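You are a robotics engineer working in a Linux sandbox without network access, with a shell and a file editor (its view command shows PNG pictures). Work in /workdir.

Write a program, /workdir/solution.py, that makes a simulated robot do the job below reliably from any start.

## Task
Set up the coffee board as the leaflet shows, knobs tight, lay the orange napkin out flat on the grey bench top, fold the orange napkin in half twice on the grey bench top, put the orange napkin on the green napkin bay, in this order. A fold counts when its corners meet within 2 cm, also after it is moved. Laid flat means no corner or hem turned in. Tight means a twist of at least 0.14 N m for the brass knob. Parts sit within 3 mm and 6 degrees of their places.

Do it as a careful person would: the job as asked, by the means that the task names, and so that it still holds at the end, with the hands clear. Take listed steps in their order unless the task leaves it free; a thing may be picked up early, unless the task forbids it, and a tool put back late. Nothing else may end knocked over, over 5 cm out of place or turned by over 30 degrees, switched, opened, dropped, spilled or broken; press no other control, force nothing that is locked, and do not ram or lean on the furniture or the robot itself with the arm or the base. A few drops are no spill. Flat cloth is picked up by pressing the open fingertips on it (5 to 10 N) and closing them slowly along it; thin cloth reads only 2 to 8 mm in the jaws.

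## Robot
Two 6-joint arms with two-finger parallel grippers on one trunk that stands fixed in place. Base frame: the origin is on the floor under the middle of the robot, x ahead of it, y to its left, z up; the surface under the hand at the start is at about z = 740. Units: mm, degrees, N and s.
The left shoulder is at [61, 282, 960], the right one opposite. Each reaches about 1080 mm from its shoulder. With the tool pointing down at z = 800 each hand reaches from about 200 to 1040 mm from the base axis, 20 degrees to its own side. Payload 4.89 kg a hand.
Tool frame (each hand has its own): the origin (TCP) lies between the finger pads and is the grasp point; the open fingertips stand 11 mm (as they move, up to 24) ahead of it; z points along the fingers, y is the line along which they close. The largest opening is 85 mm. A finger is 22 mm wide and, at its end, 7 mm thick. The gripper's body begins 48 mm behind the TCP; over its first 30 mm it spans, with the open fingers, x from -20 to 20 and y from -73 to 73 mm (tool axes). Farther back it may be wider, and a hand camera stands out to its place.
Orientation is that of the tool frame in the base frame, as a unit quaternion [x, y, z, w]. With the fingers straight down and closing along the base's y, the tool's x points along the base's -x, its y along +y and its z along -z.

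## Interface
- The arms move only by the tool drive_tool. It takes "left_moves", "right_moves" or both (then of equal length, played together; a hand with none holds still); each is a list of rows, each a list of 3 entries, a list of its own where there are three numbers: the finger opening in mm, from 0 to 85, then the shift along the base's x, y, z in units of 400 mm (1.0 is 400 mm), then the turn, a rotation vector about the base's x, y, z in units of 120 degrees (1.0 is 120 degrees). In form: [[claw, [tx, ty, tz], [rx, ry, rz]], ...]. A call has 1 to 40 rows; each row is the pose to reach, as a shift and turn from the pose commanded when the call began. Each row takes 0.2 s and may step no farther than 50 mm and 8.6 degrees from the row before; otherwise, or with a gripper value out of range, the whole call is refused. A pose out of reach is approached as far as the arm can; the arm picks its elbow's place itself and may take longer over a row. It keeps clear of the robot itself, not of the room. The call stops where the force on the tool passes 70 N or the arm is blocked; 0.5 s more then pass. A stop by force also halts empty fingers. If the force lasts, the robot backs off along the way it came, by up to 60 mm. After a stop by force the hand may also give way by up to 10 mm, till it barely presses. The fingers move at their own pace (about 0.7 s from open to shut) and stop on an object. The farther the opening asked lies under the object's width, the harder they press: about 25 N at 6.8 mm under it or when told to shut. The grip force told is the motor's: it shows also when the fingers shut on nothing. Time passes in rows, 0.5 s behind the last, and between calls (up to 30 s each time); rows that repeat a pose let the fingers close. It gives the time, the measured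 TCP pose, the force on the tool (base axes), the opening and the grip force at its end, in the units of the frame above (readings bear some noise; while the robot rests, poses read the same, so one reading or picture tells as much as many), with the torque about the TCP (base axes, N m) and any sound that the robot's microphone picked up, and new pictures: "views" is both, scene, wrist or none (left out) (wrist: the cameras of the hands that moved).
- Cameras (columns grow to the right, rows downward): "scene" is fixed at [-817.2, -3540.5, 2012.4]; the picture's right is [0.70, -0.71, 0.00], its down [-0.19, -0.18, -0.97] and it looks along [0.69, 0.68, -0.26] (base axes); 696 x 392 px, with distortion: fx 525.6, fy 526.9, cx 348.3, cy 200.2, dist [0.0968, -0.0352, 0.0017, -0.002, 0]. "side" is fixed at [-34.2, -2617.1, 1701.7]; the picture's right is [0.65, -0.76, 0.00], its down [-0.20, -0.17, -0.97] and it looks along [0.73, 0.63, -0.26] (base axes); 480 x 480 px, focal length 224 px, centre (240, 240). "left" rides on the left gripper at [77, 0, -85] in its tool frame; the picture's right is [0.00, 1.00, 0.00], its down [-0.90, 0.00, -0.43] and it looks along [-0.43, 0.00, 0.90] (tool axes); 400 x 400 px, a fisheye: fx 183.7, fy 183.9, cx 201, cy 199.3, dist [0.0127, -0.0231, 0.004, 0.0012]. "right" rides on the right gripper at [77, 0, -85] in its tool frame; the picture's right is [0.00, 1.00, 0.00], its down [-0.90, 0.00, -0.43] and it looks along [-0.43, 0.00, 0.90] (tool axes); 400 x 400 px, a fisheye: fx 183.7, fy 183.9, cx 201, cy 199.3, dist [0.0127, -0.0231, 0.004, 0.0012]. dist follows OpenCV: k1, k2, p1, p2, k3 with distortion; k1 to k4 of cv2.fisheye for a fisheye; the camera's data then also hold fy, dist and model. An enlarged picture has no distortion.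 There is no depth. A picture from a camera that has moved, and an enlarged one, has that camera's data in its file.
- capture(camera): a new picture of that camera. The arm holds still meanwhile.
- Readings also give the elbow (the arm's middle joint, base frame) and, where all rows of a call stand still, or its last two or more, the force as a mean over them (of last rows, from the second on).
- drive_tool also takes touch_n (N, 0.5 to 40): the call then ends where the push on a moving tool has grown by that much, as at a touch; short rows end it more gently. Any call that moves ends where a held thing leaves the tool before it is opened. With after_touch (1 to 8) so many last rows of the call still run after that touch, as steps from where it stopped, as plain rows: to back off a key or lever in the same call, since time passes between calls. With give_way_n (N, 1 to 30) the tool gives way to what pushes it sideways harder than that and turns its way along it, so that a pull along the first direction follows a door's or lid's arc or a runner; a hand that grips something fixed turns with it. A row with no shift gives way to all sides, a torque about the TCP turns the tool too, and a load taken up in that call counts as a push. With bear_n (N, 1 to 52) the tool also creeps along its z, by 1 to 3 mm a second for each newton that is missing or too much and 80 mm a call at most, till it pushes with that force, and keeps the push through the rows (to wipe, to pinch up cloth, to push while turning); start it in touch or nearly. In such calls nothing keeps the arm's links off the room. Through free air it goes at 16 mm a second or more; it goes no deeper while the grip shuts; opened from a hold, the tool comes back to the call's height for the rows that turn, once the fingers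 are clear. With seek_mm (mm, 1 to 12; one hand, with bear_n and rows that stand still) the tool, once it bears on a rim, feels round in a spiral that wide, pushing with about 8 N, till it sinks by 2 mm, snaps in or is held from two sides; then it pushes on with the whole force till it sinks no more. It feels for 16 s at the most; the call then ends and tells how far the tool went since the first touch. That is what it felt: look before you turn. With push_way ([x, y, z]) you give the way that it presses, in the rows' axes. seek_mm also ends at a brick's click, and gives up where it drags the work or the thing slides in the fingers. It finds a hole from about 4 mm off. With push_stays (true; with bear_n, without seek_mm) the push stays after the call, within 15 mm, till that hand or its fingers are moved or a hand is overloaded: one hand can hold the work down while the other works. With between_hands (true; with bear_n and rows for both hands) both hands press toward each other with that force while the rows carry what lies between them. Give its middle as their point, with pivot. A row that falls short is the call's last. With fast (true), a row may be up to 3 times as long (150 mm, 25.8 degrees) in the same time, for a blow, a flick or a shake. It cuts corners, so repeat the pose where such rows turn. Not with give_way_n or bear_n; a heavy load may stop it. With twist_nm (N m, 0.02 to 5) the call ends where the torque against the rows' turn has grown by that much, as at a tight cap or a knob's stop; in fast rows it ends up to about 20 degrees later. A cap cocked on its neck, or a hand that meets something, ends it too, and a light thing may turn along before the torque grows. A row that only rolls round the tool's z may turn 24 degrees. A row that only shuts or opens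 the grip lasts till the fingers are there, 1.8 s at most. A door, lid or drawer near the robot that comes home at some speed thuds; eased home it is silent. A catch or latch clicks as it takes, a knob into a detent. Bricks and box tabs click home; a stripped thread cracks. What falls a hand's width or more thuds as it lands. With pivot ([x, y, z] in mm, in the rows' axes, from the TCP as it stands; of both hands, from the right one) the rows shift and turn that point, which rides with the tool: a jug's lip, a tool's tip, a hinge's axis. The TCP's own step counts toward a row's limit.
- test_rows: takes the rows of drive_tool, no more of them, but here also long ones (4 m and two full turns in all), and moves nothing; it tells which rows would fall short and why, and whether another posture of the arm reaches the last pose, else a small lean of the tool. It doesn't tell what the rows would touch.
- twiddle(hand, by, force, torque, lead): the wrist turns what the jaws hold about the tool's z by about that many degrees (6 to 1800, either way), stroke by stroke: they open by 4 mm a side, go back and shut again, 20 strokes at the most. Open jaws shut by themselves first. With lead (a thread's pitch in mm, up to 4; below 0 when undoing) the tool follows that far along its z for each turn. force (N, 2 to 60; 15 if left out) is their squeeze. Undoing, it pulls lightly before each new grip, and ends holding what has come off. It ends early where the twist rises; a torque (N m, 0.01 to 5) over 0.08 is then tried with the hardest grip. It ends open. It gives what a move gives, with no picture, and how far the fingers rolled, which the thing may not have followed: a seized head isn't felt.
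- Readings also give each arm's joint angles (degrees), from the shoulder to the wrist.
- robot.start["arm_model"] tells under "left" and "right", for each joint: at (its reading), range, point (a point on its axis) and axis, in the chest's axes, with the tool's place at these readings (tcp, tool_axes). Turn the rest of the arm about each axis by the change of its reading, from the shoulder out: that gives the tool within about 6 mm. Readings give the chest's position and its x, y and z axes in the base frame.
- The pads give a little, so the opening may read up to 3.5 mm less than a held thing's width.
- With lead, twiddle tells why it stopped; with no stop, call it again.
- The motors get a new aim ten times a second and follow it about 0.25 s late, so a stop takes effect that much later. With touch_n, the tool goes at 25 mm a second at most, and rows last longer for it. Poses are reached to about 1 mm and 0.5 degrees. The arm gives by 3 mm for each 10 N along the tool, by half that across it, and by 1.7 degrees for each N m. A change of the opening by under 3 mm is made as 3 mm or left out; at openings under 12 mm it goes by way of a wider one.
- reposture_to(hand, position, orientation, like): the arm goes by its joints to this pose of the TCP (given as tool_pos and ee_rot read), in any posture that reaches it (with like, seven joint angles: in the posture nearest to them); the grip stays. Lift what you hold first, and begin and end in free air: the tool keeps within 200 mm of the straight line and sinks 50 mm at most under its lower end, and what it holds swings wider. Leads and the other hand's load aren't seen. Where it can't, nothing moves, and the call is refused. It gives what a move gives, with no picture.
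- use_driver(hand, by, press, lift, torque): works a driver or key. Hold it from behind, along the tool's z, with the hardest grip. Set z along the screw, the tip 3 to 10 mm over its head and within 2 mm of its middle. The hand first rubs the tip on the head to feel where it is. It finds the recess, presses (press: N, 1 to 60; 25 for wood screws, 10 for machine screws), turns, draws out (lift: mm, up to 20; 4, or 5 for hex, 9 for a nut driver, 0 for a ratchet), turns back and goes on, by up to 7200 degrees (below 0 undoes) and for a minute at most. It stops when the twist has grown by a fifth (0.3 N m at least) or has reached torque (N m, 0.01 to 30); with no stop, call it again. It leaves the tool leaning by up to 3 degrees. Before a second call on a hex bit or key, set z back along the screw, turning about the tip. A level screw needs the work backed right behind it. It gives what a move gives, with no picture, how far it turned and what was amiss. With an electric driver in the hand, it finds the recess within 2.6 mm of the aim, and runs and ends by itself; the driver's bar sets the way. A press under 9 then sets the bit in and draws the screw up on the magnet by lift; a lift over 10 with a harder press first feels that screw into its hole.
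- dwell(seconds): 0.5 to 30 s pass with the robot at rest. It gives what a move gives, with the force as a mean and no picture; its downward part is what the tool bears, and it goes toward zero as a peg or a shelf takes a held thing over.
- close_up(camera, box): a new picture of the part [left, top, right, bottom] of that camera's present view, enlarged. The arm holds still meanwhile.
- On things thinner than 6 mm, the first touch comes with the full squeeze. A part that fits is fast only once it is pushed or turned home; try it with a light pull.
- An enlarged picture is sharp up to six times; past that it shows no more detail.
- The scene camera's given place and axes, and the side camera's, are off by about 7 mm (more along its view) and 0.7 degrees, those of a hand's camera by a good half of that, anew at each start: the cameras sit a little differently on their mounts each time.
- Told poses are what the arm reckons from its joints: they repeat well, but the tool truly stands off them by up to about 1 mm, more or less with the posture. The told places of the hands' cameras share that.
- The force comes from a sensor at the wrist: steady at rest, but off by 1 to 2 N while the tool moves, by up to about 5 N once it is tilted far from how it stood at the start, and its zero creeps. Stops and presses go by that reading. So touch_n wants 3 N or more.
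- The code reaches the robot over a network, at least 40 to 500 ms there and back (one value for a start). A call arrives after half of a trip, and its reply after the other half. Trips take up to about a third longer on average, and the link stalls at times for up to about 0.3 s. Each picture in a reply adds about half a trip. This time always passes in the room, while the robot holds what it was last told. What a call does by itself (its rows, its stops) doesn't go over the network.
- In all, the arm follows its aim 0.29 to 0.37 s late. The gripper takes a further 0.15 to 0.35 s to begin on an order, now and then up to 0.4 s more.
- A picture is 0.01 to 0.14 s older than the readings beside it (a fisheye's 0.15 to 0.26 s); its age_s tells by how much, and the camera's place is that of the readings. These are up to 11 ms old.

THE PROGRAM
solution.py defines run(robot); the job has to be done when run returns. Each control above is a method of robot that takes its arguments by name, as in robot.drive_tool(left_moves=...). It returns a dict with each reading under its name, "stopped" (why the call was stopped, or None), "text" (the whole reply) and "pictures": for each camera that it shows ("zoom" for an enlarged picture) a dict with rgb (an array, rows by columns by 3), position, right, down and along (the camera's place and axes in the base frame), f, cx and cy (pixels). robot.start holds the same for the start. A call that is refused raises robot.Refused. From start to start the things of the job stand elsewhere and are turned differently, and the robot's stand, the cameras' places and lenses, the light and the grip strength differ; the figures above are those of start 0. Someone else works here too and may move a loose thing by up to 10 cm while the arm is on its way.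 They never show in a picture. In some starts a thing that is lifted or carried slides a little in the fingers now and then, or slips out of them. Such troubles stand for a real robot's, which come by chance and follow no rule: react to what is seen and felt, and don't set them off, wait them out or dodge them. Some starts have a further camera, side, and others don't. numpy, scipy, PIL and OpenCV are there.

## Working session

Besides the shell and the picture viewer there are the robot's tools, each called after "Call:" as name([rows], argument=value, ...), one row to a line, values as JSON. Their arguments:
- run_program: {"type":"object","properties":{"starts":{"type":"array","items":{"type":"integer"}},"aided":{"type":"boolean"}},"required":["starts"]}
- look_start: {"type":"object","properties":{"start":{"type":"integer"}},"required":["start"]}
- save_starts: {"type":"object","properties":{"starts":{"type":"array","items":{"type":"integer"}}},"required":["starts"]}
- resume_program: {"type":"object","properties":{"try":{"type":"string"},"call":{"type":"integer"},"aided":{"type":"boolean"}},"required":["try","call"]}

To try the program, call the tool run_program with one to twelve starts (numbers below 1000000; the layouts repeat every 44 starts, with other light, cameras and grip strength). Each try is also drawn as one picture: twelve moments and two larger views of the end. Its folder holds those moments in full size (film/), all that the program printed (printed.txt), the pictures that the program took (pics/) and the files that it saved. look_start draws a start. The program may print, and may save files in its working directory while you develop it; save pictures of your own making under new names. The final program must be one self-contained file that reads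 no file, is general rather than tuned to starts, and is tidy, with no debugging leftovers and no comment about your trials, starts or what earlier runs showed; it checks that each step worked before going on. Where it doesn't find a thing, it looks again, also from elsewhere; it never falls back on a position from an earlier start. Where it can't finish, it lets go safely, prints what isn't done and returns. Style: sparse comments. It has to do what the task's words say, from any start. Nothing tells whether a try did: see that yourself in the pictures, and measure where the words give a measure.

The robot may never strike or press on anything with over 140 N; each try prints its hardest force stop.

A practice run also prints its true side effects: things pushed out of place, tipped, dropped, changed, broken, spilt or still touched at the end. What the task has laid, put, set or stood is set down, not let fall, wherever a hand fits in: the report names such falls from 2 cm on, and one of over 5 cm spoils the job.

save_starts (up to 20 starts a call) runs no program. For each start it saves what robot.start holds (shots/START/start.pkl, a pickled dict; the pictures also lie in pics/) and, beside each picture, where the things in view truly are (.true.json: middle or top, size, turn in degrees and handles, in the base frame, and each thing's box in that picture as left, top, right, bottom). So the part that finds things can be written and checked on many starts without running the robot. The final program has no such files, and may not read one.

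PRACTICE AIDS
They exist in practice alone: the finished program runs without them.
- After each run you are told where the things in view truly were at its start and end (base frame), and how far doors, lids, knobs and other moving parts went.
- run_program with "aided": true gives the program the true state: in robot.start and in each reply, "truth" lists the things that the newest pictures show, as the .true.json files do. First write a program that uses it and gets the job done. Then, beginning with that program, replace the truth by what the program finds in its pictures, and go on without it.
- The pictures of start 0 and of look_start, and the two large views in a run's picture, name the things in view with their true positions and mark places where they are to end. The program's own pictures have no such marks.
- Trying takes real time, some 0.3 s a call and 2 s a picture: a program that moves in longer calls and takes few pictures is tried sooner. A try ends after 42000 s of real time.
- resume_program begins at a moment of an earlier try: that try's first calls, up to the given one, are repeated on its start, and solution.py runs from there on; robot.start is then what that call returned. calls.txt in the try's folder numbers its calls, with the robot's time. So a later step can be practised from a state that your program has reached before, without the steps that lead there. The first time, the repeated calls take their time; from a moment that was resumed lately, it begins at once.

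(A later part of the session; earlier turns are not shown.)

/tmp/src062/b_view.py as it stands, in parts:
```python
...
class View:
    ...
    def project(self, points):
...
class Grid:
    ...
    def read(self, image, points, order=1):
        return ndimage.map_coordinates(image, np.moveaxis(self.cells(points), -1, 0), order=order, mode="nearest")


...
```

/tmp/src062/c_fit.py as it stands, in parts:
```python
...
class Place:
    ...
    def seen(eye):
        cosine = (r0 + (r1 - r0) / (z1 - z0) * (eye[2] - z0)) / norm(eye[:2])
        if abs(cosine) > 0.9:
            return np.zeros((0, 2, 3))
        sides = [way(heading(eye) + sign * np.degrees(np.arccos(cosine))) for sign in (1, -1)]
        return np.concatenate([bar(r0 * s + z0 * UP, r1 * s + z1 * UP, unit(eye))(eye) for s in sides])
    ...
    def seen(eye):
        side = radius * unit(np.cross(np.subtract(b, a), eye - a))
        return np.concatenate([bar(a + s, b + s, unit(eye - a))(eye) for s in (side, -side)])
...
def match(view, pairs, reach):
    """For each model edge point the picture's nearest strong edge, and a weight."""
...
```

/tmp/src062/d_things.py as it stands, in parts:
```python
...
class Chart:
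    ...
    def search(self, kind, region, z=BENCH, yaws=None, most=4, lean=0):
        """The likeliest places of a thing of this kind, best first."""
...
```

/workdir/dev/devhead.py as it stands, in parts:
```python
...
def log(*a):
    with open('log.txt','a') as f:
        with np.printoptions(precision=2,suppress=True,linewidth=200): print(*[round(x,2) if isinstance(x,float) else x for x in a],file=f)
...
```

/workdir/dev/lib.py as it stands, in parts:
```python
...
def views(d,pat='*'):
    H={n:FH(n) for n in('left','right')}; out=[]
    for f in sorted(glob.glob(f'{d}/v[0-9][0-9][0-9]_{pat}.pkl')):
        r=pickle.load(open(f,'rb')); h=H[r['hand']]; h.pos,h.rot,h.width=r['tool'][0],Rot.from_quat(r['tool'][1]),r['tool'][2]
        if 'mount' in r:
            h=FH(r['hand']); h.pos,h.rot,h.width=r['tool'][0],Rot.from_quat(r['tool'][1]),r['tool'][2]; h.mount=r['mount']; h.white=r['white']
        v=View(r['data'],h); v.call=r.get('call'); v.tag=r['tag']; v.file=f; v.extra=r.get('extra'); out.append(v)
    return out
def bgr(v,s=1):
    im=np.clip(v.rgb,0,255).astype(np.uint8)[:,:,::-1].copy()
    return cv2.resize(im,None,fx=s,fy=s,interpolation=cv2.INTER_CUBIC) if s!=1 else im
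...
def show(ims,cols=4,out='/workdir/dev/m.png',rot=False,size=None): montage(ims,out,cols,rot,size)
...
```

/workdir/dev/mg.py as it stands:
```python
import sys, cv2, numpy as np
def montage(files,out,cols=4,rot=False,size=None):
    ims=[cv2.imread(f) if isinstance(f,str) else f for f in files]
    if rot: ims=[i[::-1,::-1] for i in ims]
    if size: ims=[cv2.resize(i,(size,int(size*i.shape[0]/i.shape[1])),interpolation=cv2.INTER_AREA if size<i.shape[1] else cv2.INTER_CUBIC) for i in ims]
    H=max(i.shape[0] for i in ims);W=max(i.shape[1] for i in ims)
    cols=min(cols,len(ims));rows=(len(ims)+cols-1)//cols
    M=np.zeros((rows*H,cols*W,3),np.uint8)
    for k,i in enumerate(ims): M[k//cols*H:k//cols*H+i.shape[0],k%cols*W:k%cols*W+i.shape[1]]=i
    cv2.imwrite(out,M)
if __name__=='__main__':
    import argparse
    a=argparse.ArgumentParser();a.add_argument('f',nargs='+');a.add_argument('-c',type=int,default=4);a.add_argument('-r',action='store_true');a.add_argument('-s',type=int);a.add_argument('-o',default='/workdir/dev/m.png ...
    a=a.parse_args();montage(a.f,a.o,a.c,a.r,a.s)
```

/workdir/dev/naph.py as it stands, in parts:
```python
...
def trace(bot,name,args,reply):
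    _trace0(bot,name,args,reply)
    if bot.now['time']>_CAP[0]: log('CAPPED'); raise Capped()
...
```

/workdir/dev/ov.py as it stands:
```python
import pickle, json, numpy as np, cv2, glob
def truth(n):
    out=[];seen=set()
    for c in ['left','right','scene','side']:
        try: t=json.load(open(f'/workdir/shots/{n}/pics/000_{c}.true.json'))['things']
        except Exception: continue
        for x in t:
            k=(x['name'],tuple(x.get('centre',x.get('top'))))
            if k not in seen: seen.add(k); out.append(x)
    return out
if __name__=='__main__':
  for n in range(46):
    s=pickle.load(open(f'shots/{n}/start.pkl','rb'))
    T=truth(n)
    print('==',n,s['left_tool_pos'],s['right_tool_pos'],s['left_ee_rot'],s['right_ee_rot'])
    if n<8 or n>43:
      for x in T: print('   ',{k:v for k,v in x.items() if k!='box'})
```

View /workdir/dev/m.png

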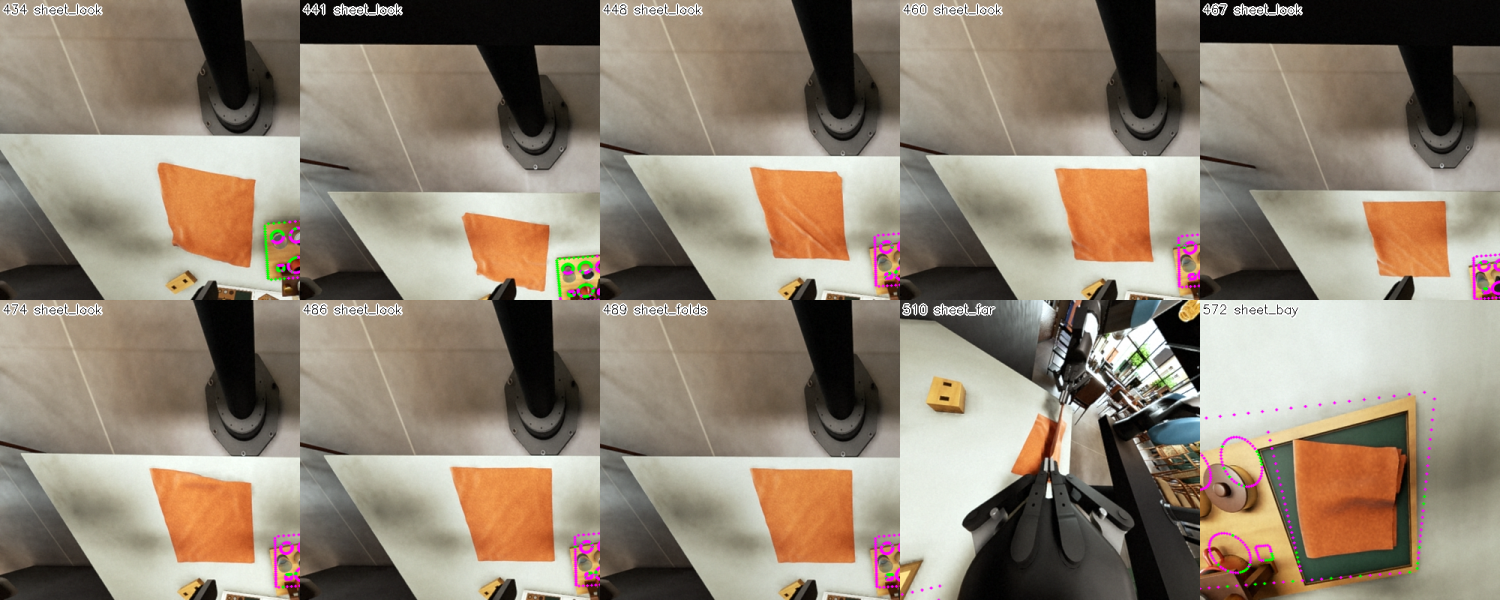

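```bash
cd /workdir && sed -n 441,449p runs/062_start87/trace.txt | cut -c1-220; grep -n "c44[0-9]" -A3 runs/062_start87/log.txt | cut -c1-200; cat src/e_scene.py
```

```text
441 t=1094.7 rt=1845 close_up {'camera': 'right', 'box': [154, 37, 352, 236]}  
442 t=1098.2 rt=1848 drive_tool {} left [527.0, 114.3, 814.2] w=16.3 F=[0.7, 0.7, 0.1] right [681.4, -120.0, 814.4] w=16.0 F=[-0.7, -1.1, -0.1]  []
443 t=1099.8 rt=1852 drive_tool {} left [527.5, 114.5, 768.2] w=16.3 F=[1.3, 0.6, 0.2] right [681.2, -118.9, 767.8] w=16.0 F=[-0.5, -0.2, 0.1]  []
444 t=1107.8 rt=1901 drive_tool {'bear_n': 5} left [714.4, 64.2, 765.6] w=16.3 F=[-0.4, 1.9, 4.6] right [462.9, -157.7, 766.0] w=15.6 F=[2.1, -0.5, 4.9]  []
445 t=1109.5 rt=1906 drive_tool {} left [714.4, 64.9, 823.5] w=16.3 F=[0.7, 0.0, -0.4] right [461.3, -157.8, 823.4] w=16.0 F=[-0.5, 0.3, -0.7]  []
446 t=1112.4 rt=1909 drive_tool {} left [607.2, 103.9, 1040.3] w=85.2 F=[1.4, 1.4, -0.2] right [607.4, -195.0, 1040.8] w=85.2 F=[0.0, -0.1, -0.4]  []
447 t=1112.4 rt=1909 close_up {'camera': 'left', 'box': [51, 44, 247, 239]}  
448 t=1112.4 rt=1910 close_up {'camera': 'right', 'box': [154, 39, 351, 237]}  
449 t=1117.1 rt=1914 drive_tool {} left [429.6, 650.8, 1009.9] w=85.2 F=[1.3, 0.9, 0.1]  []
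226:s7 t1094 c441 look sh 0.88 size [269,278] yaw -8 at [626,-13] sq [216,115] | open 0.87 sides [266,257,184,258] diag 308 369 z [2,1,2,1]
227-   est [260. 263. 256. 210.] [324. 372.] [ 3.  3. -4.  9.]
228-  pull -81.95 [array([-0.4,  1.9,  4.6]), array([ 2.1, -0.5,  4.9])]
229:s8 t1112 c448 look sh 0.85 size [262,263] yaw -2 at [582,-55] sq [237,114] | open 0.85 sides [265,264,205,252] diag 355 340 z [2,1,3,1]
230-   est [238. 249. 260. 259.] [342. 368.] [8. 5. 3. 7.]
231-s9 t1140 c460 look sh 0.91 size [271,271] yaw 0 at [585,-62] sq [235,102] | open 0.91 sides [275,266,213,273] diag 354 370 z [2,1,3,1]
232-   est [235. 267. 269. 258.] [362. 365.] [2. 2. 3. 5.]
# ---------------------------------------------------------------- what stands where

class Thing:
    """A thing in its place; seat is its place on the board once it is fitted, held its place in the hand."""

    def __init__(self, kind, place):
        self.kind, self.place, self.seat, self.held, self.gripped = kind, place, None, None, None
        self.home, self.missed = None, []  # where it stood before it was set aside, and the grips that failed

    def gaps(self, points):
        """Level and upright distances of points from each of the thing's solids."""
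        local, solids = self.place.local(points)[..., None, :], self.kind.solids
        beyond = np.abs(local[..., :2] - solids[:, :2]) - solids[:, 2:4]
        return norm(np.maximum(beyond, 0)) + np.minimum(beyond.max(-1), 0) - solids[:, 4], local[..., 2] - solids[:, 5]

    def silhouette(self, view):
        return cv2.convexHull(np.clip(view.project(self.place.world(self.kind.shell)), -4000, 4000).astype(np.int32))


def body(hand, pos, turn, opening):
    """Points on the underside of the hand and wrist."""
    half, end = opening / 2, tip(opening)
    finger = np.array([(11, half, end), (11, half + 7, end), (11, half + 13, end - 6), (13, half + 14, end - 38),
                       (15, half + 33, end - 47), (15, half + 32, end - 62), (14, 61 + half / 4.5, end - 85)])
    points = [finger * [x, y, 1] for x in (1, 0, -1) for y in (1, -1)]
    points += [dots((-20, 20), (-20, 0, 20), -48), dots((-56, -40, 66, 82), (-15, 0, 15), -84),
               dots((96,), (-14, 14), -105), ring(-102 * UP, 38), ring(-190 * UP, 45, 8)]
    rot = frame(*turn)
    joint, wrist = hand.posture(pos, rot)[3], pos - rot.apply(hand.length * UP)
    shell = np.r_[ring(-35 * UP, 55, 6), [-68 * UP]]
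    return np.concatenate([rot.apply(np.concatenate(points)) + pos, joint + shell, (joint + wrist) / 2 + shell])


def doubt(kind, shift=2.0, turn=3.0, rise=0.0, lean=0.0):
    return [shift, shift, rise, lean, lean, turn if kind.period else 0]


def borne_out(kind, place, view, expected):
    """Whether the picture shows the thing there; colours fade in the hand's shadow, so edges do for a known one."""
    edges, colours = support(kind.edges, place, view), colouring(kind, place, view)
    log('   check', kind.name, place.pos, round(place.yaw, 1), edges, colours)  #dev
    keep(kind.name.replace(' ', '_'), view, (place.pos, place.rot.as_quat()))  #dev
    if kind is LEAFLET:
        return edges > 0.4 and edges + colours > 0.95
    if kind is POST:
        return edges > 0.66
    return edges > 0.61 and (expected or colours > 0.3) or kind is KNOB and min(edges, colours) > 0.44


def by_handle(view, pos):
    """The mug's likely places: turned to where its handle shows redder than what lies to either side."""
    yaws = np.arange(0, 360, 2.0)
    loop = np.array([(r, z) for r in (35, 38, 41) for z in (50.5, 16.5)] + [(44, 48), (44, 19)] + [(45.7, z) for z in range(24, 45, 5)])
    points = pos + loop[:, 1:] * UP + way(yaws - 90)[:, None] * loop[:, :1]
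    colours = view.sample(view.project(points)) / view.hand.white
    red = (colours[..., 0] - colours[..., 1]) / (colours[..., 0] + colours[..., 1] + 0.1)
    climb = (view.eye - points) * ((60 - loop[:, 1]) / (view.eye[2] - points[..., 2]))[..., None]
    seen = view.shows(points) & np.all([norm((points + s * climb - pos)[..., :2]) > 30 for s in np.linspace(0, 1, 6)], 0)
    sides = [np.roll(red, by, 0) for by in (-7, 7)]
    contrast = (np.clip(red - (np.maximum(*sides) + np.mean(sides, 0)) / 2, -0.1, 0.3) * seen).sum(1) / np.maximum(seen.sum(1), 6)
    log('   handle', yaws[contrast.argmax()], contrast.max(), np.sort(contrast[np.abs(wrap(yaws - yaws[contrast.argmax()])) > 15])[-1])  #dev
    return [Place(pos, yaws[contrast.argmax()] + by) for by in (0, -4, 4) if contrast.max() > 0.06]


def pinpoint(hand, kind, guess, reach, expected=False, view=None):
    """The exact place of a thing that should stand near the guess, or None."""
    turns = range(0, 360, 45) if kind is MUG else (0,)
    view = view or close_up(hand, [kind.hull(guess * Place(np.zeros(3), turn), reach / 2 + 3) for turn in turns])
    if guess.lean > 12 or kind.upright is not kind:
        place = fit(kind.edges, guess, [view], [1.5, 1.5, 0.3, 0.5, 0.5, 2], axes=Place(kind.middle(guess)))
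        keep('lying', view, (place.pos, place.rot.as_quat(), kind.name))  #dev
        log('   lying', place.pos - guess.pos, support(kind.edges, place, view))  #dev
        return place if support(kind.edges, place, view) > 0.4 else None
    extent = norm(kind.points[:, :2]).max()
    pitch = max(1.0, extent / 70)
    corners = view.lift(view.project(kind.hull(guess, reach + 14)), BENCH)
    corners = np.clip(corners, guess.pos - 500, guess.pos + 500)
    chart = Chart(view, Grid(corners.min(0), corners.max(0), pitch))
    spread = np.degrees(min(reach / extent, 0.75))
    yaws = guess.yaw + np.linspace(-spread, spread, 9) if kind.period else [guess.yaw]
    _, place = chart.search(kind, Grid.around(guess.pos, reach, pitch), guess.pos[2], yaws, 1)[0]
    slack, reaches = doubt(kind, lean=1.0 * (kind is POST)), np.array([2, 1.2, 0.7, 0.5]) * pitch

    def best(starts):
        return max((fit(kind.edges, start, [view], slack, reaches) for start in starts),
                   key=lambda place: support(kind.edges, place, view), default=None)

    place = best([place, Place(guess.pos, guess.yaw)])
    if kind is MUG:
        place = best(by_handle(view, place.pos))
    if kind is LID and guess.pos[2] > BENCH + 20:
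        slack = doubt(kind, rise=0.5, lean=3)
        place = best([place, guess] + [Place(place.pos + 3 * UP, Rot.from_rotvec(8 * axis, degrees=True))
                                       for axis in ring(np.zeros(3), 1, 6) if guess.lean < 3])
    return place if place and borne_out(kind, place, view, expected) else None


class Scene:
    AREA = Grid((400, -480), (1120, 880), 3.0)

    def __init__(self, bot):
        self.bot, self.things, self.cloth, self.fronts = bot, [], np.zeros((0, 3)), []
        self.napkin, self.hems = None, 0.0  # the napkin's middle, and the way that its loose corners point

    @property
    def front(self):
        if not self.fronts:
            raise Trouble("the bench's front edge was not found")
        return np.median(self.fronts)

    @property
    def centre(self):
        """About the middle of the bench top."""
        return np.array([self.front + 357, self.one(BOARD).place.pos[1] - 200, BENCH])

    def all(self, kind):
        return [thing for thing in self.things if thing.kind.upright is kind]

    def one(self, kind):
        if not self.all(kind):
            raise Trouble(f"the {kind.name} was not found")
        return self.all(kind)[0]

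    def move_board(self, place):
        self.one(BOARD).place = place
        for thing in self.things:
            if thing.seat is not None:
                thing.place = place * thing.seat

    def missing(self):
        return [kind for kind, count in COUNTS.items() if len(self.all(kind)) < count]

    def inside(self, point):
        return any((np.maximum(*thing.gaps(point)) < 0).any() for thing in self.things)

    def room(self, spots, skip=()):
        """Level distance of bench spots from the nearest thing, the napkin and the front edge."""
        gaps = [thing.gaps(spots)[0].min(-1) for thing in self.things if thing not in skip]
        if len(self.cloth):
            gaps.append(norm(spots[..., None, :2] - self.cloth[:, :2]).min(-1) - 12)
        return np.min(gaps + [spots[..., 0] - self.front - 25], 0)

    def room_for(self, thing, spots, yaw):
        """The gap that would be left round the thing if it stood at these spots."""
        centres, radius = thing.kind.discs
        return self.room(spots[..., None, :] + spin(yaw).apply(centres), [thing]).min(-1) - radius

    def crowding(self, points, skip=()):
        """How tight it is for points that come straight down to these places; infinite if they would touch."""
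        if points[:, 2].min() < BENCH + 0.8:
            return np.inf
        cost = 0.0
        for thing in self.things:
            if thing not in skip and norm(thing.place.pos - points[0]) < thing.kind.radius + 380:
                level, upright = thing.gaps(points)
                gap = np.maximum(level, 4 * upright).min()
                cost += np.inf if gap < 2.5 else np.exp(-gap / 8)
        low = points[points[:, 2] < BENCH + 50]
        if len(low) and len(self.cloth):
            cost += 0.4 * np.exp(-norm(low[:, None, :2] - self.cloth[:, :2]).min() / 15)
        return cost

    def headroom(self, points, skip=(), margin=18):
        """By how much the points must be raised to pass over everything near them."""
        need = BENCH + 75 - points[..., 2].min()
        for thing in self.things:
            if thing not in skip:
                level, upright = thing.gaps(points)
                need = max(need, np.where(level < margin, margin - upright, -np.inf).max())
        return need

    def open_to(self, view, points, skip=()):
        """Which points the picture shows, with no known thing before or behind them."""
        hidden = np.zeros(view.rgb.shape[:2], np.uint8)
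        for thing in self.things:
            if thing not in skip:
                cv2.fillConvexPoly(hidden, thing.silhouette(view), 255)
        return view.shows(points) & (view.sample(view.project(points), cv2.dilate(hidden, np.ones((5, 5)))) == 0)

    def note_cloth(self, view):
        """Brings what is known of the napkin's place up to date."""
        grid = Grid(self.AREA.low - 40, (1000, 700), 4.0)
        points = grid.points(BENCH + 4)
        orange = self.open_to(view, points) & (likeness(view.tones(points), "orange") > 0.5)
        labels, _ = ndimage.label(ndimage.binary_opening(orange, iterations=2))
        areas = np.bincount(labels[labels > 0], minlength=1) * grid.pitch ** 2
        kept = self.cloth[~self.open_to(view, self.cloth)] if len(self.cloth) else self.cloth
        self.cloth = np.r_[kept, points[::3, ::3][(areas[labels] > 3000)[::3, ::3]]]

    def note_front(self, view):
        """Finds the bench's front edge: the first long straight edge on the way to the robot."""
        xs, ys = np.arange(380.0, 580, 2), np.arange(-200.0, 200, 8) + view.eye[1]
        best = []
        for slope in np.linspace(-0.08, 0.08, 9):
            points = np.stack(np.broadcast_arrays(xs[:, None] + slope * (ys - ys.mean()), ys, BENCH), -1)
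            step = norm(ndimage.gaussian_filter1d(view.tones(points), 1.0, axis=0, order=1))
            sharp = step - ndimage.median_filter(step, (11, 1)) > 0.012
            best.append((sharp & view.shows(points)).sum(1) / np.maximum(view.shows(points).sum(1), 25))
        share = np.max(best, 0)
        lines = xs[share > 0.75]
        if len(lines):
            self.fronts.append(lines[lines > lines.max() - 10].mean())

    def taken(self, kind, place, view):
        """Whether a likely place is merely a known thing, or a drawing on the leaflet."""
        for thing in self.things:
            if kind is LEAFLET:
                if thing.kind is BOARD and thing.place.local(place.pos)[1] < 105:
                    return True
            elif thing.kind is LEAFLET:
                if cv2.pointPolygonTest(thing.silhouette(view), view.project(place.pos).tolist(), False) > 0:
                    return True
            elif thing.gaps(place.pos)[0].min() < 5 and not (thing.kind is HOLDER and place.pos[2] > BENCH + 3):
                return True
        return False

    def scan(self, hand, kinds=COUNTS):
        """Looks for whatever is still missing in what the hand's camera sees now."""
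        view = picture(hand)
        if hand.white is None:
            balance(view)
        keep('scan', view)  #dev
        chart = Chart(view, Grid(self.AREA.low - 40, (1300, 930), 2.0))
        for kind in [kind for kind in self.missing() if kind in kinds]:
            yaws = np.arange(-115, -64, 5.0) if kind in (BOARD, LEAFLET) else [0.0] if kind is POST else None
            found = chart.search(kind, self.AREA, yaws=yaws, most=8)
            if kind is POST:
                found = [(1, holder.place * Place((x, 0, 6))) for holder in self.all(HOLDER) for x in (-28, 28)] + found
            found = [place for score, place in found if score > 0.15 and not self.taken(kind, place, view)]
            for guess in found[:COUNTS[kind] + 1 + 2 * (kind is POST)]:
                if kind in self.missing() and not self.taken(kind, guess, view) and view.shows(kind.hull(guess)).mean() > 0.6:
                    place = pinpoint(hand, kind, guess, 6 if guess.pos[2] > BENCH else 14)
                    if place is not None and not self.taken(kind, place, view):
                        self.things.append(Thing(kind, place))
        self.note_cloth(view)
        if hand.mount.any():
            self.note_front(view)
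```

```bash
cd /workdir && cat > dev/ff.py <<'E'
import sys,re
for d in sys.argv[1:]:
    T={int(l.split()[0]):l for l in open(d+'/trace.txt')}; out=[]; sc=None
    for l in open(d+'/log.txt'):
        m=re.match(r'   (scooped|placed|free) c(\d+) (.*)',l)
        if not m: continue
        n=int(m[2]); H=re.findall(r'(left|right) (\[.*?\]) w=(\S+) F=(\[.*?\])',T[n])
        if len(H)<2 and m[1]!='free': continue
        if m[1]!='free':
            P=[eval(h[1]) for h in H]; F=[eval(h[3]) for h in H]
            out.append(f"{m[1][:2]} T{(F[1][1]-F[0][1])/2:.1f} d{P[0][1]-P[1][1]:.0f}"+(f" {m[3].split(' ')[0].split('#')[0]}" if m[1]=='placed' else ''))
        if m[1]!='scooped':
            p=re.search(r'PAIRS (\S+)=\d+ (\S+)=',l); s=re.search(r'SPREAD (\d+) xy (\d+)',l)
            out.append(f'{p[1]}{p[2]}' if p else f'S{s[2]}' if s and m[1]=='free' else '')
    if out: print(d[5:].replace('_start','/'),' '.join(out))
E
python3 dev/ff.py runs/059_* runs/062_* | cut -c1-200
```

```text
059/22 sc T-3.8 d250 pl T-2.2 d250 [2,-7,-26] [-12,-4,27][-20,-2,32] [0,-1,1][3,6,0] sc T6.0 d117 pl T14.0 d119 [0,-2,-30]  S5 S6
059/23 sc T-0.4 d254 pl T-1.0 d251 [1,-6,-28] [-11,-3,30][-18,1,30] [-1,1,1][-6,2,12] sc T8.1 d118 pl T14.2 d118 [1,-6,-28]  S9 S15
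059/24 sc T1.8 d250 pl T4.1 d253 [3,-9,-28] [-10,-3,30][-21,-3,32] [2,-3,9][3,1,0] sc T10.4 d116 pl T18.5 d119 [0,-1,-27]  S22 S7
059/25 sc T2.2 d255 pl T1.6 d253 [4,-15,-29] [-22,3,30][-14,6,31] [-9,3,5][-1,5,1] sc T7.5 d121 pl T3.3 d122 [0,-5,-27]  S9 S10
059/27 sc T1.8 d256 pl T1.0 d255 [2,-8,-25] [-16,-6,29][-19,0,29] [-3,-8,17][-4,-2,0] sc T5.7 d121 pl T11.7 d121 [-1,1,-29]  S14 S18
059/30 sc T2.3 d255 pl T0.8 d255 [1,-8,-29] [-12,-2,32][-15,-7,21] [-1,0,0][-4,-6,6] sc T7.8 d118 pl T13.1 d119 [-1,-3,-30]  S3 S11
059/38 sc T1.6 d249 pl T1.8 d250 [1,-7,-30] [-10,-6,33][-14,-3,26] [10,-7,0][-4,-3,1] sc T10.3 d114 pl T21.2 d116 [-2,4,-25]  S9 S11
059/48 sc T4.2 d254 pl T3.1 d253 [5,-10,-31] [-15,2,32][-15,1,31] [-2,2,2][-2,-1,3] sc T11.8 d115 pl T26.8 d118 [4,-9,-30]  S25
059/77 sc T1.6 d250 pl T2.8 d252 [4,-11,-32] [-19,1,33][-18,3,30] [-7,0,11][-2,5,1] sc T10.3 d114 pl T5.2 d110 [2,-5,-33]  S18 S17
062/26 sc T3.9 d251 pl T4.9 d253 [5,-15,-29] [-19,2,20][-16,-3,33] [-3,-1,3][-12,-3,10] sc T5.9 d120 pl T8.3 d121 [1,-6,-29]  S20 S17
062/42 sc T1.8 d255 pl T0.7 d252 [2,-8,-28] [-11,-3,29][-9,9,31] [-4,-4,18][-2,2,1] sc T4.9 d123 pl T9.9 d121 [-1,2,-27]  S9 S6
062/73 sc T-0.5 d253 pl T-0.2 d255 [0,-1,-23] [-10,-9,30][-16,-2,25] [0,-7,2][-7,-3,4] sc T7.3 d120 pl T-0.5 d110 [0,0,-28]  S23 S21
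062/75 sc T1.2 d256 pl T-0.4 d245 [3,-11,-27] [-14,0,25][-12,1,33] [1,2,1][-6,-4,1] sc T10.3 d114 pl T18.4 d116 [1,-6,-29]  S18 S23
062/78 sc T3.2 d254 pl T0.7 d247 [3,-12,-31] [-17,2,32][-16,3,29] [-3,5,6][-18,-2,4] sc T10.6 d113 pl T18.6 d116 [2,-12,-32]  S27 S38 sc T4.5 d249 pl T7.6 d252 [-5,-22,-26] [-29,-7,36][-10,2,21] [-7,-
062/80 sc T2.5 d258 pl T-0.4 d250 [1,-4,-28] [-9,-3,32][-13,1,32] [-1,-1,5][-2,-4,0] sc T6.8 d120 pl T16.6 d121 [1,-2,-28]  S15 S17
062/81 sc T1.2 d250 pl T1.1 d251 [12,-15,-28] [-15,3,22][-15,5,35] [-1,2,0][0,3,7] sc T2.4 d118 pl T4.4 d118 [0,1,-29]  S13 S18
062/84 sc T3.2 d255 pl T3.2 d256 [3,-7,-32] [-12,0,32][-17,-2,32] [1,-1,1][-6,-3,8] sc T6.8 d119 pl T16.0 d119 [-2,1,-24]  S8 S12
062/85 sc T0.1 d256 pl T-0.3 d254 [0,-4,-28] [-12,-5,33][-11,0,27] [-4,-4,3][-4,-4,1] sc T8.1 d118 pl T9.1 d116 [0,1,-31]  S14 S14
062/87 sc T-1.4 d253 pl T-1.8 d253 [1,-5,-26] [-9,-5,30][-19,1,33] [-1,-5,7][-4,-1,7] sc T7.9 d117 pl T16.4 d119 [0,0,-30]  S9 S18 sc T-0.6 d256 pl T-2.1 d252 [0,2,-18] [-1,-15,27][-15,3,35] [0,-13,1]
```

```bash
cd /workdir && python3 - <<'E'
import glob,re
n=0
for d in sorted(glob.glob('runs/0*_start*')):
    try: L=open(d+'/log.txt').read().split('\n')
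    except: continue
    if not any(l.startswith('route') for l in L) or d[5:8] in('060','061'): continue
    n+=1; seen=None
    for l in L:
        if l.startswith(' seen'): seen=l
        if l.startswith(' trouble') and ('left the tool' in l or 'slipped' in l) and 'napkin' not in l:
            m=re.search(r'row (\d+)',l); p=re.search(r' ([\d.]+) (\[.*?\]) \[',l); t=re.findall(r"'centre': (\[.*?\]).*?'tilt': (\d+)",l)
            print(d[5:],seen.split('moved')[0][6:],'row',m and m[1],p and p[2],t[:2])
print(n)
E
cat dev/d2.py; cat src/d_things.py | sed -n 1,180p | cut -c1-200 | grep -v "^$" | head -90
```

```text
017_start0 mug [648.73 606.82 740.  ]  row 1 [648.6 606.9 832.6] [('[649.0, 608.0, 770.0]', '0')]
017_start4 bridge [ 995.88 -164.53  740.  ]  row 7 [951.3 -88.6 958.5] [('[998.0, -164.0, 745.0]', '0')]
055_start10 dripper [586.34 330.6  740.  ]  row 5 [626.7 324.7 957.3] [('[613.0, 343.0, 771.0]', '0')]
055_start21 bridge [759.41 121.27 740.  ]  row 3 [759.5 121.2 786.9] [('[760.0, 121.0, 745.0]', '0')]
055_start8 mug [510.43 447.15 740.  ]  row 3 [510.5 447.3 826.1] [('[518.0, 446.0, 770.0]', '0')]
058_start8 knob [ 671.06 -218.22  740.  ]  row 7 [698.1 -77.5 928.1] [('[765.0, -206.0, 748.0]', '0'), ('[824.0, -288.0, 748.0]', '0')]
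058_start8 sugar pot [491.78 536.72 740.  ]  row 8 [610.2 278.  851.3] [('[554.0, 437.0, 763.0]', '90')]
059_start22 lid [474.15 597.99 740.  ]  row 9 [617.9 407.2 855.3] [('[595.0, 477.0, 752.0]', '0')]
059_start26 mug [498.39 482.88 740.  ]  row 5 [532.4 451.9 954.5] [('[595.0, 519.0, 777.0]', '90')]
059_start30 lid [642.6 743.8 740. ]  row 7 None []
059_start32 bridge [771.62 -56.16 740.  ]  row 1 [771.3 -55.5 795.9] [('[773.0, -57.0, 745.0]', '0')]
059_start32 knob [ 654.37 -375.1   740.  ]  row 4 [ 662.9 -338.4  924.6] [('[613.0, -313.0, 751.0]', '88'), ('[765.0, 207.0, 876.0]', '0')]
062_start26 knob [ 633.91 -259.4   740.  ]  row 11 [712.5  77.4 933. ] [('[567.0, -188.0, 748.0]', '0'), ('[614.0, -46.0, 748.0]', '180')]
062_start26 post holder [ 724.27 -165.38  740.  ]  row 7 None []
062_start72 knob [771.11   1.43 740.  ]  row 3 [770.6   1.2 796.8] [('[772.0, 9.0, 748.0]', '0'), ('[756.0, -276.0, 748.0]', '0')]
062_start72 dripper [500.47 269.12 740.  ]  row 4 [527.3 265.7 956.6] [('[-6045.0, -3426.0, -59981.0]', '51')]
062_start75 knob [790.92 -99.03 740.  ]  row 9 [757.  110.5 932.1] [('[741.0, 356.0, 876.0]', '0'), ('[725.0, -55.0, 751.0]', '90')]
062_start75 dripper [500.16 315.9  740.  ]  row 3 [500.1 316.5 831.5] [('[502.0, 312.0, 771.0]', '1')]
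062_start78 lid [541.75 728.02 740.  ]  row 3 None []
062_start78 lid [541.75 728.02 740.  ]  row 4 None []
062_start78 lid [541.75 728.02 740.  ]  row 16 None []
062_start83 post [672.39 -65.25 746.  ]  row 13 [755.9 391.7 902.5] [('[707.0, 371.0, 763.0]', '90'), ('[658.0, -120.0, 811.0]', '0')]
062_start85 knob [798.62  -8.85 740.  ]  row 10 [762.4 271.5 934.1] []
062_start85 post holder [729.81  26.11 740.  ]  row 7 None []
062_start85 post holder [ 812.62 -174.16  740.  ]  row 3 None []
062_start85 post holder [ 815.03 -174.5   740.  ]  row 5 None []
062_start87 sugar pot [463.54 658.61 740.  ]  row 7 [581.  451.3 851.7] [('[534.0, 587.0, 763.0]', '90')]
67
import traceback
import traceback
_INV={v:k for k,v in _NM.items()}
def drop(sc,thing,rng,tilt):
    kind=thing.kind; b=sc.bot
    opts=[(g[0],g[2],h) for h in b.hands for g in grips(sc,h,thing,thing.place,(0,15,30))]
    if not opts: return None
    _,turn,h=min(opts,key=lambda o:o[0]); park(sc,h.other)
    if not take(sc,h,thing,turn): return None
    start=h.pos.copy(); goal=sc.one(BOARD).place.world([90,0,0]); d=unit(at(goal-start,0))
    top=within_reach(h,start+rng.uniform(35,90)*UP+25*d*(start[0]>850),(turn[0],tilt or turn[1])); run_=rng.choice([0,20,40])
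    h.go((top,(turn[0],tilt or turn[1])),(None,))
    w=min(85,kind.width+7)
    h.go((top+d*run_*.3,None,w),(top+d*run_*.6,),(top+d*run_*1.2,),(top+d*run_*1.8,),(top+d*run_*2.4,))
    h.go((None,None,85)); b.call('dwell',seconds=2)
    return h,at(start+d*run_,BENCH)
def truth_near(b,kind,p):
    c=true(b,_INV[kind.name]); return min(c,key=lambda x:norm(np.array(x['centre'])-p)) if c else None
def run(robot):
    b=Bot(robot); sc=Scene(b); rng=np.random.default_rng(int(abs(b.left.pos).sum()*10)+1)
    survey(sc); log('SURVEYED',_N[0])
    log('STATE',repr(dict(things=[(t.kind.name,t.place.pos.round(2).tolist(),round(float(t.place.yaw),2)) for t in sc.things],fronts=[float(sc.front)],hands=[(h.mount.round(3).tolist(),h.white.tolist()) for h in b.hands])),_N[0])
    order=[t for t in sc.things if t.kind in (KNOB,MUG,FILTER,DRIPPER,SUGAR,MILK,GLASS)]+sc.all(POST)[:1]
    for thing in [order[k] for k in rng.permutation(len(order))][:5]:
        kind=thing.kind
        try:
            r=drop(sc,thing,rng,rng.choice([0,40,45]))
            if r is None: continue
            h,p=r; log('DROP',kind.name,_N[0],b.now['time']); thing.place=Place(p); refind(sc,thing)
            if kind is POST:
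                install(sc,thing,Place(at(SOCKETS[0],8)),19); log('RESULT post installed'); continue
            for k in range(7):
                if thing.kind is kind and thing.place.lean<12: break
                plan=righting(sc,thing,sc.one(BOARD).place)
                if plan is None: make_room(sc,thing); continue
                taking,putting,h,rest=plan
                log('route',kind.name,h.name,np.array(taking),np.array(putting),rest.pos,round(rest.lean))
                try:
                    park(sc,h.other)
                    if take(sc,h,thing,taking): set_down(sc,h,thing,rest,putting[0])
                except Trouble as t:
                    log(' trouble',t); make_safe(sc,h,thing)
            look_over(sc,h,thing.place.pos,z=1000); picture(h); x=truth_near(b,kind,thing.place.pos)
            log('RESULT',kind.name,k,thing.place.pos,x and (x['centre'],x['tilt']),b.now['time'])
        except Exception as e:
            log('RESULT EXC',kind.name,traceback.format_exc()[-400:] if not isinstance(e,(Lost,Trouble)) else repr(e))
            for h in b.hands: h.go((at(h.pos,max(h.pos[2],950)),None,85))
# ---------------------------------------------------------------- the things
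class Kind:
    """A kind of thing: its edges, coloured spots, solids (x, y, half x, half y, rounding, top) and grip."""
    def __init__(self, name, edges, spots, solids, period=0, grip=None):
        self.name, self.edges, self.period = name, edges, period
        self.upright, self.fallen, self.leans, self.mark = self, self, (0,), None
        self.spots = {tone: np.array(points, float) for tone, points in spots.items()}
        self.solids = np.array(solids, float)
        self.width, self.depth, self.sides = grip or (None, None, None)
        self.height = self.solids[:, 5].max()
        self.radius = (norm(np.abs(self.solids[:, :2]) + self.solids[:, 2:4]) + self.solids[:, 4]).max()
        self.points = np.concatenate([edge(400 * (way(a) + UP))[::3, 0] for edge in edges for a in (40, 160, 280)])
        half = self.solids[0, 2:4]
        self.discs = (dots(np.linspace(-1, 1, 3) * (half[0] - half[1]), (0,), 0), half[1] * 2 ** 0.5) if half.any() \
            else ([(0, 0, 0)], self.radius)
        corners = way(np.arange(22.5, 360, 45))[:, :2]
        self.shell = np.array([at(solid[:2] + np.sign(c) * solid[2:4] + 1.08 * solid[4] * c, z)
                               for solid in self.solids for c in corners for z in (0, solid[5])])
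    def middle(self, place):
        return place.world(self.height / 2 * UP)
    def hull(self, place, margin=0.0):
        """The modelled edges in the world, spread sideways by a margin."""
        return (place.world(self.points)[:, None] + ring(np.zeros(3), margin, 4 if margin else 1)).reshape(-1, 3)
def pot(name, outer, height, foot, spots, depth):
    edges = [rim(outer, height), rim(outer - 3, height), flank(foot, 2, outer, height - 2), rim(foot, 0, wall=1)]
    return Kind(name, edges, spots, [(0, 0, 0, 0, outer, height)], grip=(2 * outer, depth, None))
def page(s, t):
    """A point of the leaning leaflet, from its lower right corner."""
    return np.array([s, t * np.sin(np.radians(30)), 0.8 + t * np.cos(np.radians(30))])
SOCKETS = [(35, 48), (150, 48)]
WELLS = {"mug": (92.5, 48, 30), "sugar pot": (32, -58, 24), "milk pot": (96, -58, 22), "glass": (158, -58, 19)}
BAY = np.array([-98.0, 0.0, 8.0])
BOARD = Kind("board",
             [*oblong((195, 100), 16), bar((-9, -88, 16), (-9, 88, 16)),
              *[rim(r, 16, (x, y)) for x, y, r in WELLS.values()],
              *[edge for socket in SOCKETS for edge in oblong((10.4, 10.4), 27, socket)]],
             {"green": dots((-165, -98, -30), (-65, 65), 8), "wood": dots((5, 65, 125, 185), (-90, -10, 90), 16)},
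             [(93, 0, 102, 100, 0, 16), (-191, 0, 4, 100, 0, 16), (-98, 95, 90, 5, 0, 16), (-98, -95, 90, 5, 0, 16),
              (-98, 0, 90, 90, 0, 8), *[(x, y, 10.4, 10.4, 0, 27) for x, y in SOCKETS]], 360)
LEAFLET = Kind("leaflet",
               [*[bar(page(-151.7, t), page(-17.2, t)) for t in (0, 10.7, 80)],
                *[bar(page(s, 12), page(s, 78)) for s in (0, -17.2, -88.4, -151.7)]],
               {"green": [page(s, t) for s in (-140, -100) for t in (23, 68)] + [page(-268, 54)],
                "pale": [page(s, t) for s in (-7, -162, -310) for t in (25, 75)]},
               [(-210, 110 + t / 2, 210, 110 - t / 2, 0, (t + 18) * 1.74) for t in range(0, 150, 15)], 360)
HOLDER = Kind("post holder", oblong((50, 25), 24, foot=0),
              {"wood": dots((-43, 0, 43), (-18, 18), 24), "plain": dots((-66, 66), (0,), 24) + [(0, 38, 24), (0, -38, 0)]},
              [(0, 0, 50, 25, 0, 24)], 180, (50, 6, (0,)))
STUD = [flank(2.9, 121, 2.9, 128), rim(2, 130)]
POST = Kind("post", [*oblong((7, 7), 110, foot=0), flank(2.9, 113, 2.9, 127), rim(2, 130)],
            {"dark": [(0, 0, z) for z in (30, 45, 60, 75, 90, 105)], "brass": [(0, 0, z) for z in (114, 120, 126)]},
            [(0, 0, 7, 7, 0, 110), (0, 0, 0, 0, 3, 130)], 90, (14, 78, (0, 90)))
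BRIDGE = Kind("bridge", [*oblong((70, 34), 10), rim(23.2, 10), rim(3.8, 10, (57.5, 0)), rim(3.8, 10, (-57.5, 0))],
              {"brown": dots((-62, -35, 35, 62), (-24, 24), 10), "plain": dots((-8, 8), (0,), 5)},
              [(0, 0, 70, 34, 0, 10)], 180, (68, 1.5, (0,)))
KNOB = Kind("knob", [rim(10.6, 15.5), rim(10.8, 0, wall=1), flank(10.8, 1, 10.8, 13)],
            {"brass": ring(12 * UP, 5, 6), "plain": ring(8 * UP, 20, 6)}, [(0, 0, 0, 0, 11, 17)], 0, (21.5, 3, None))
HANDLE = [np.array(p, float) for p in ((0, -31, 51), (0, -42, 50), (0, -45.7, 44), (0, -45.7, 23))]
MUG = Kind("mug", [rim(29, 60), rim(26, 60), flank(29, 2, 29, 58), rim(29, 0, wall=1),
                   tube(*HANDLE[:2], 2.8), tube(*HANDLE[2:], 2.8)],
           {"red": np.r_[ring(60 * UP, 27.5, 8), dots((0,), (-34, -37, -40, -43, -45), 50)], "plain": ring(60 * UP, 12, 4)},
           [(0, 0, 0, 0, 29, 60), (0, -38, 0, 9, 3, 52)], 360, (58, 38, (35, 45, 60, 90, 120, 135, 145)))
DRIPPER = Kind("dripper", [rim(37, 62), rim(34, 62), flank(24.5, 34, 35.4, 60), rim(29, 11.5, wall=1)],
               {"pale": np.r_[ring(62 * UP, 35.5, 8), ring(62 * UP, 20, 4)]}, [(0, 0, 0, 0, 37, 62)], 0, (73.5, 48, None))
FILTER = Kind("filter", [rim(38, 44.8), rim(27.4, 44.8), rim(38, 42, wall=1)],
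              {"black": ring(45 * UP, 33, 8), "brass": ring(45 * UP, 17, 6)}, [(0, 0, 0, 0, 38, 45)], 0, (76, 36, None))
LID = Kind("lid", [rim(23.9, 10.2), rim(23.9, 6.6, wall=1), flank(7, 12, 7, 22)],
           {"brown": np.r_[ring(10 * UP, 17, 8), [(0, 0, 15)]], "plain": ring(8 * UP, 34, 6)},
           [(0, 0, 0, 0, 24, 11), (0, 0, 0, 0, 7, 24)], 0, (14, 13, None))
SUGAR = pot("sugar pot", 23, 40, 23, {"dim": ring(40 * UP, 12, 6), "plain": ring(40 * UP, 21.5, 8)}, 14)
MILK = pot("milk pot", 21, 55, 21, {"black": ring(55 * UP, 14, 8), "plain": ring(55 * UP, 19.5, 8)}, 28)
GLASS = pot("glass", 21, 62, 18, {"blue": np.r_[ring(62 * UP, 19.5, 8), ring(45 * UP, 9, 4)]}, 36)
COUNTS = {BOARD: 1, LEAFLET: 1, HOLDER: 1, BRIDGE: 1, FILTER: 1, MUG: 1, GLASS: 1, DRIPPER: 1, LID: 1, MILK: 1, SUGAR: 1,
          KNOB: 2, POST: 2}
def falls(kind, leans, tone, profile, mark):
    """Gives the kind its leans at rest and its look from any side; mark is the circle that tells its ends apart."""
    radii, heights = np.array(profile, float).T
    spots = [ring(z * UP, 0.8 * np.interp(z, heights, radii), 6) for z in kind.height * np.array([0.1, 0.45, 0.8])]
    kind.fallen = Kind(kind.name, [lathe(profile, mark)], {tone: np.concatenate(spots)},
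                       [(0, 0, 0, 0, kind.radius, kind.height)], grip=(kind.width, kind.depth + 3, None))
    kind.fallen.upright, kind.leans, kind.mark = kind, leans, mark
falls(KNOB, (0, 86, 180), "gleam", [(10.8, 0.1), (10.8, 15.9)], (3.3, 0))
falls(MUG, (0, 90), "red", [(28.8, 0.2), (28.8, 59.9)], (26.3, 60))
falls(SUGAR, (0, 90), "grey", [(23, 0.5), (23, 39.9)], (19.8, 40))
falls(MILK, (0, 90), "grey", [(21, 0.7), (21, 54.8)], (17.8, 55))
falls(GLASS, (0, 87), "blue", [(17.8, 0.5), (21, 61.8)], (18, 62))
falls(FILTER, (0, 56, 38), "brass", [(10, 0), (28.5, 42), (38, 42), (38, 44.8)], (27.4, 44.8))
falls(DRIPPER, (0, 81, 60), "grey", [(22, 0), (22, 11.5), (29, 11.5), (29, 16), (19, 16), (37, 62)], (34, 62))
POST.fallen = Kind("post", POST.edges, {"dark": [(0, y, z) for y in (-3, 3) for z in range(10, 110, 18)],
                                        "plain": [(0, y, z) for y in (-14, 14) for z in (15, 55, 95)]}, POST.solids, 90)
```

```bash
cd /workdir && ls runs/062_start83 | grep strays; grep -n "stray \[[67]" runs/062_start83/log.txt | head -20; grep "poses \[[67]... [34]" runs/062_start83/log.txt; head -22 runs/062_start83/log.txt | cut -c1-110; sed -n '/^class Chart/,$p' src/c_fit.py
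```

```text
v042_strays.pkl
v064_strays.pkl
v075_strays.pkl
35:   stray [605.  54. 760.]
36:   stray [650.  81. 805.]
37:   stray [770.  39. 760.]
54:   stray [638.  93. 747.]
55:   stray [683. 129. 760.]
56:   stray [773.  51. 760.]
57:   stray [653. 228. 747.]
   check board [712.85 431.49 740.  ] -90.8 0.86 0.97
   check leaflet [844.05 154.11 740.  ] -100.2 0.74 0.93
missing []
calibrated left [-0.92 -2.58 -1.58  0.01 -0.04 -0.57] [708.38 428.22 740.  ] -90.35 [0.99 0.96 1.   0.95 0.93 
   check bridge [798.16  21.18 740.  ] 71.9 0.93 1.0
   check filter [499.74 431.4  740.  ] 0.0 0.9 1.0
   handle 262.0 0.22 0.05
   check mug [524.67 543.14 740.  ] -96.2 0.85 0.92
   check glass [632.55 156.88 740.  ] 0.0 0.92 0.85
   check dripper [535.42 325.68 740.  ] 0.0 0.8 1.0
   check lid [562.13 782.81 740.  ] 0.0 0.68 1.0
   check milk pot [633.25 631.32 740.  ] 0.0 0.21 0.86
   check milk pot [421.43 178.99 740.  ] 0.0 0.13 0.88
   check sugar pot [642.82 697.86 740.  ] 0.0 0.83 0.98
   check milk pot [526.83 189.75 740.  ] 0.0 0.93 1.0
calibrated right [-1.68  1.3   5.78  0.32 -0.18  0.4 ] [708.89 427.06 740.  ] -90.49 [0.98 0.97 0.94 0.94 0.94
   check post holder [665.41 -92.91 740.  ] 75.3 0.78 0.76
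   check knob [ 859.1  -236.24  740.  ] 0.0 0.77 1.0
   check knob [ 749.84 -137.8   740.  ] 0.0 0.74 1.0
   check post [ 658.49 -119.61  746.  ] 75.7 0.73 0.67
   check post [671.32 -65.66 746.  ] 75.3 0.74 0.17
missing []
```

```bash
cd /workdir && grep -n "class Chart" -A52 src/*.py | cut -d- -f3- | cut -c1-170; python3 - <<'E'
exec(open('/workdir/dev/lib.py').read())
ims=[]
for v in views('runs/062_start83','strays'):
    im=bgr(v); cv2.circle(im,tuple(int(x) for x in v.project([707,371,763])),8,(255,0,0),1); ims.append(im)
show(ims,3,size=400)
E
```

```text
src/d_things.py:115:class Chart:
    """One picture laid out on the bench's level, for sweeping a model over it."""

    def __init__(self, view, grid, seen=None):
        self.view, self.grid = view, grid
        points = grid.points(BENCH)
        self.seen = (view.shows(points) if seen is None else seen).astype(np.float32)
        self.tones = view.tones(points)
        slopes = [ndimage.gaussian_filter(self.tones * [1, 0.8, 0.8], (0.8, 0.8, 0), order=order)
                  for order in ((1, 0, 0), (0, 1, 0))]
        across = [np.minimum(norm(slopes[0] * c + slopes[1] * s) / 0.1, 1.5) for c, s, _ in way(np.arange(4) * 45.0)]
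        self.layers = {k: cv2.dilate(np.clip(across[k] - across[k - 2], 0, 1).astype(np.float32), np.ones((3, 3)))
                       * self.seen for k in range(4)}

    def layer(self, key):
        if key not in self.layers:
            self.layers[key] = likeness(self.tones, key).astype(np.float32) * self.seen
        return self.layers[key]

    def sweep(self, keys, offsets, region):
        """The mean of the layers at the offsets, for a thing standing at each cell of the region."""
        eye, total, count = self.view.eye, 0, 0
        for key, offset in zip(keys, offsets):
            scale = (eye[2] - BENCH) / (eye[2] - offset[2])
            row, column = self.grid.cells(eye[:2] + (region.low + offset[:2] - eye[:2]) * scale)
            step = scale * region.pitch / self.grid.pitch
            matrix = np.array([[step, 0, column], [0, step, row]])
            value, seen = [cv2.warpAffine(image, matrix, region.shape[::-1], flags=cv2.WARP_INVERSE_MAP)
                           for image in (self.layer(key), self.seen)]
            total, count = total + value, count + seen
        return total / np.maximum(count, 0.7 * len(offsets))

    def search(self, kind, region, z=BENCH, yaws=None, most=4, lean=0):
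        """The likeliest places of a thing of this kind, best first."""
        if yaws is None:
            yaws = np.arange(0, 360, min(15.0, 800 / kind.height)) if lean % 180 else np.arange(0, kind.period or 1, 15.0)
        rest = resting(kind, lean)
        narrow = max(region.shape) * region.pitch < 100
        eye = self.view.eye - region.place(np.array(region.shape) / 2, 0) if narrow else np.array([0, 0.01, 1e4])
        scores = []
        for yaw in yaws:
            place = Place(z * UP, yaw) * rest
            pairs = place.world(np.concatenate([edge(place.local(eye)) for edge in kind.edges]))
            pairs = pairs[::len(pairs) // 50 + 1]
            flat = (pairs - eye) / (eye[2] - pairs[..., 2:])
            turns = np.round(heading((flat[:, 1] - flat[:, 0]).T) / 45 + 2).astype(int) % 4
            score = 0.1 + self.sweep(turns, pairs[:, 0], region)
            for tone, points in kind.spots.items():
                score = score * (0.1 + 0.9 * self.sweep([tone] * len(points), place.world(points), region))
            scores.append(cv2.GaussianBlur(score, (3, 3), 0))
        best = np.max(scores, 0)
        peaks = np.argwhere(best >= ndimage.maximum_filter(best, int(24 / region.pitch) | 1))
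        peaks = sorted(map(tuple, peaks), key=lambda cell: -best[cell])[:most]
```

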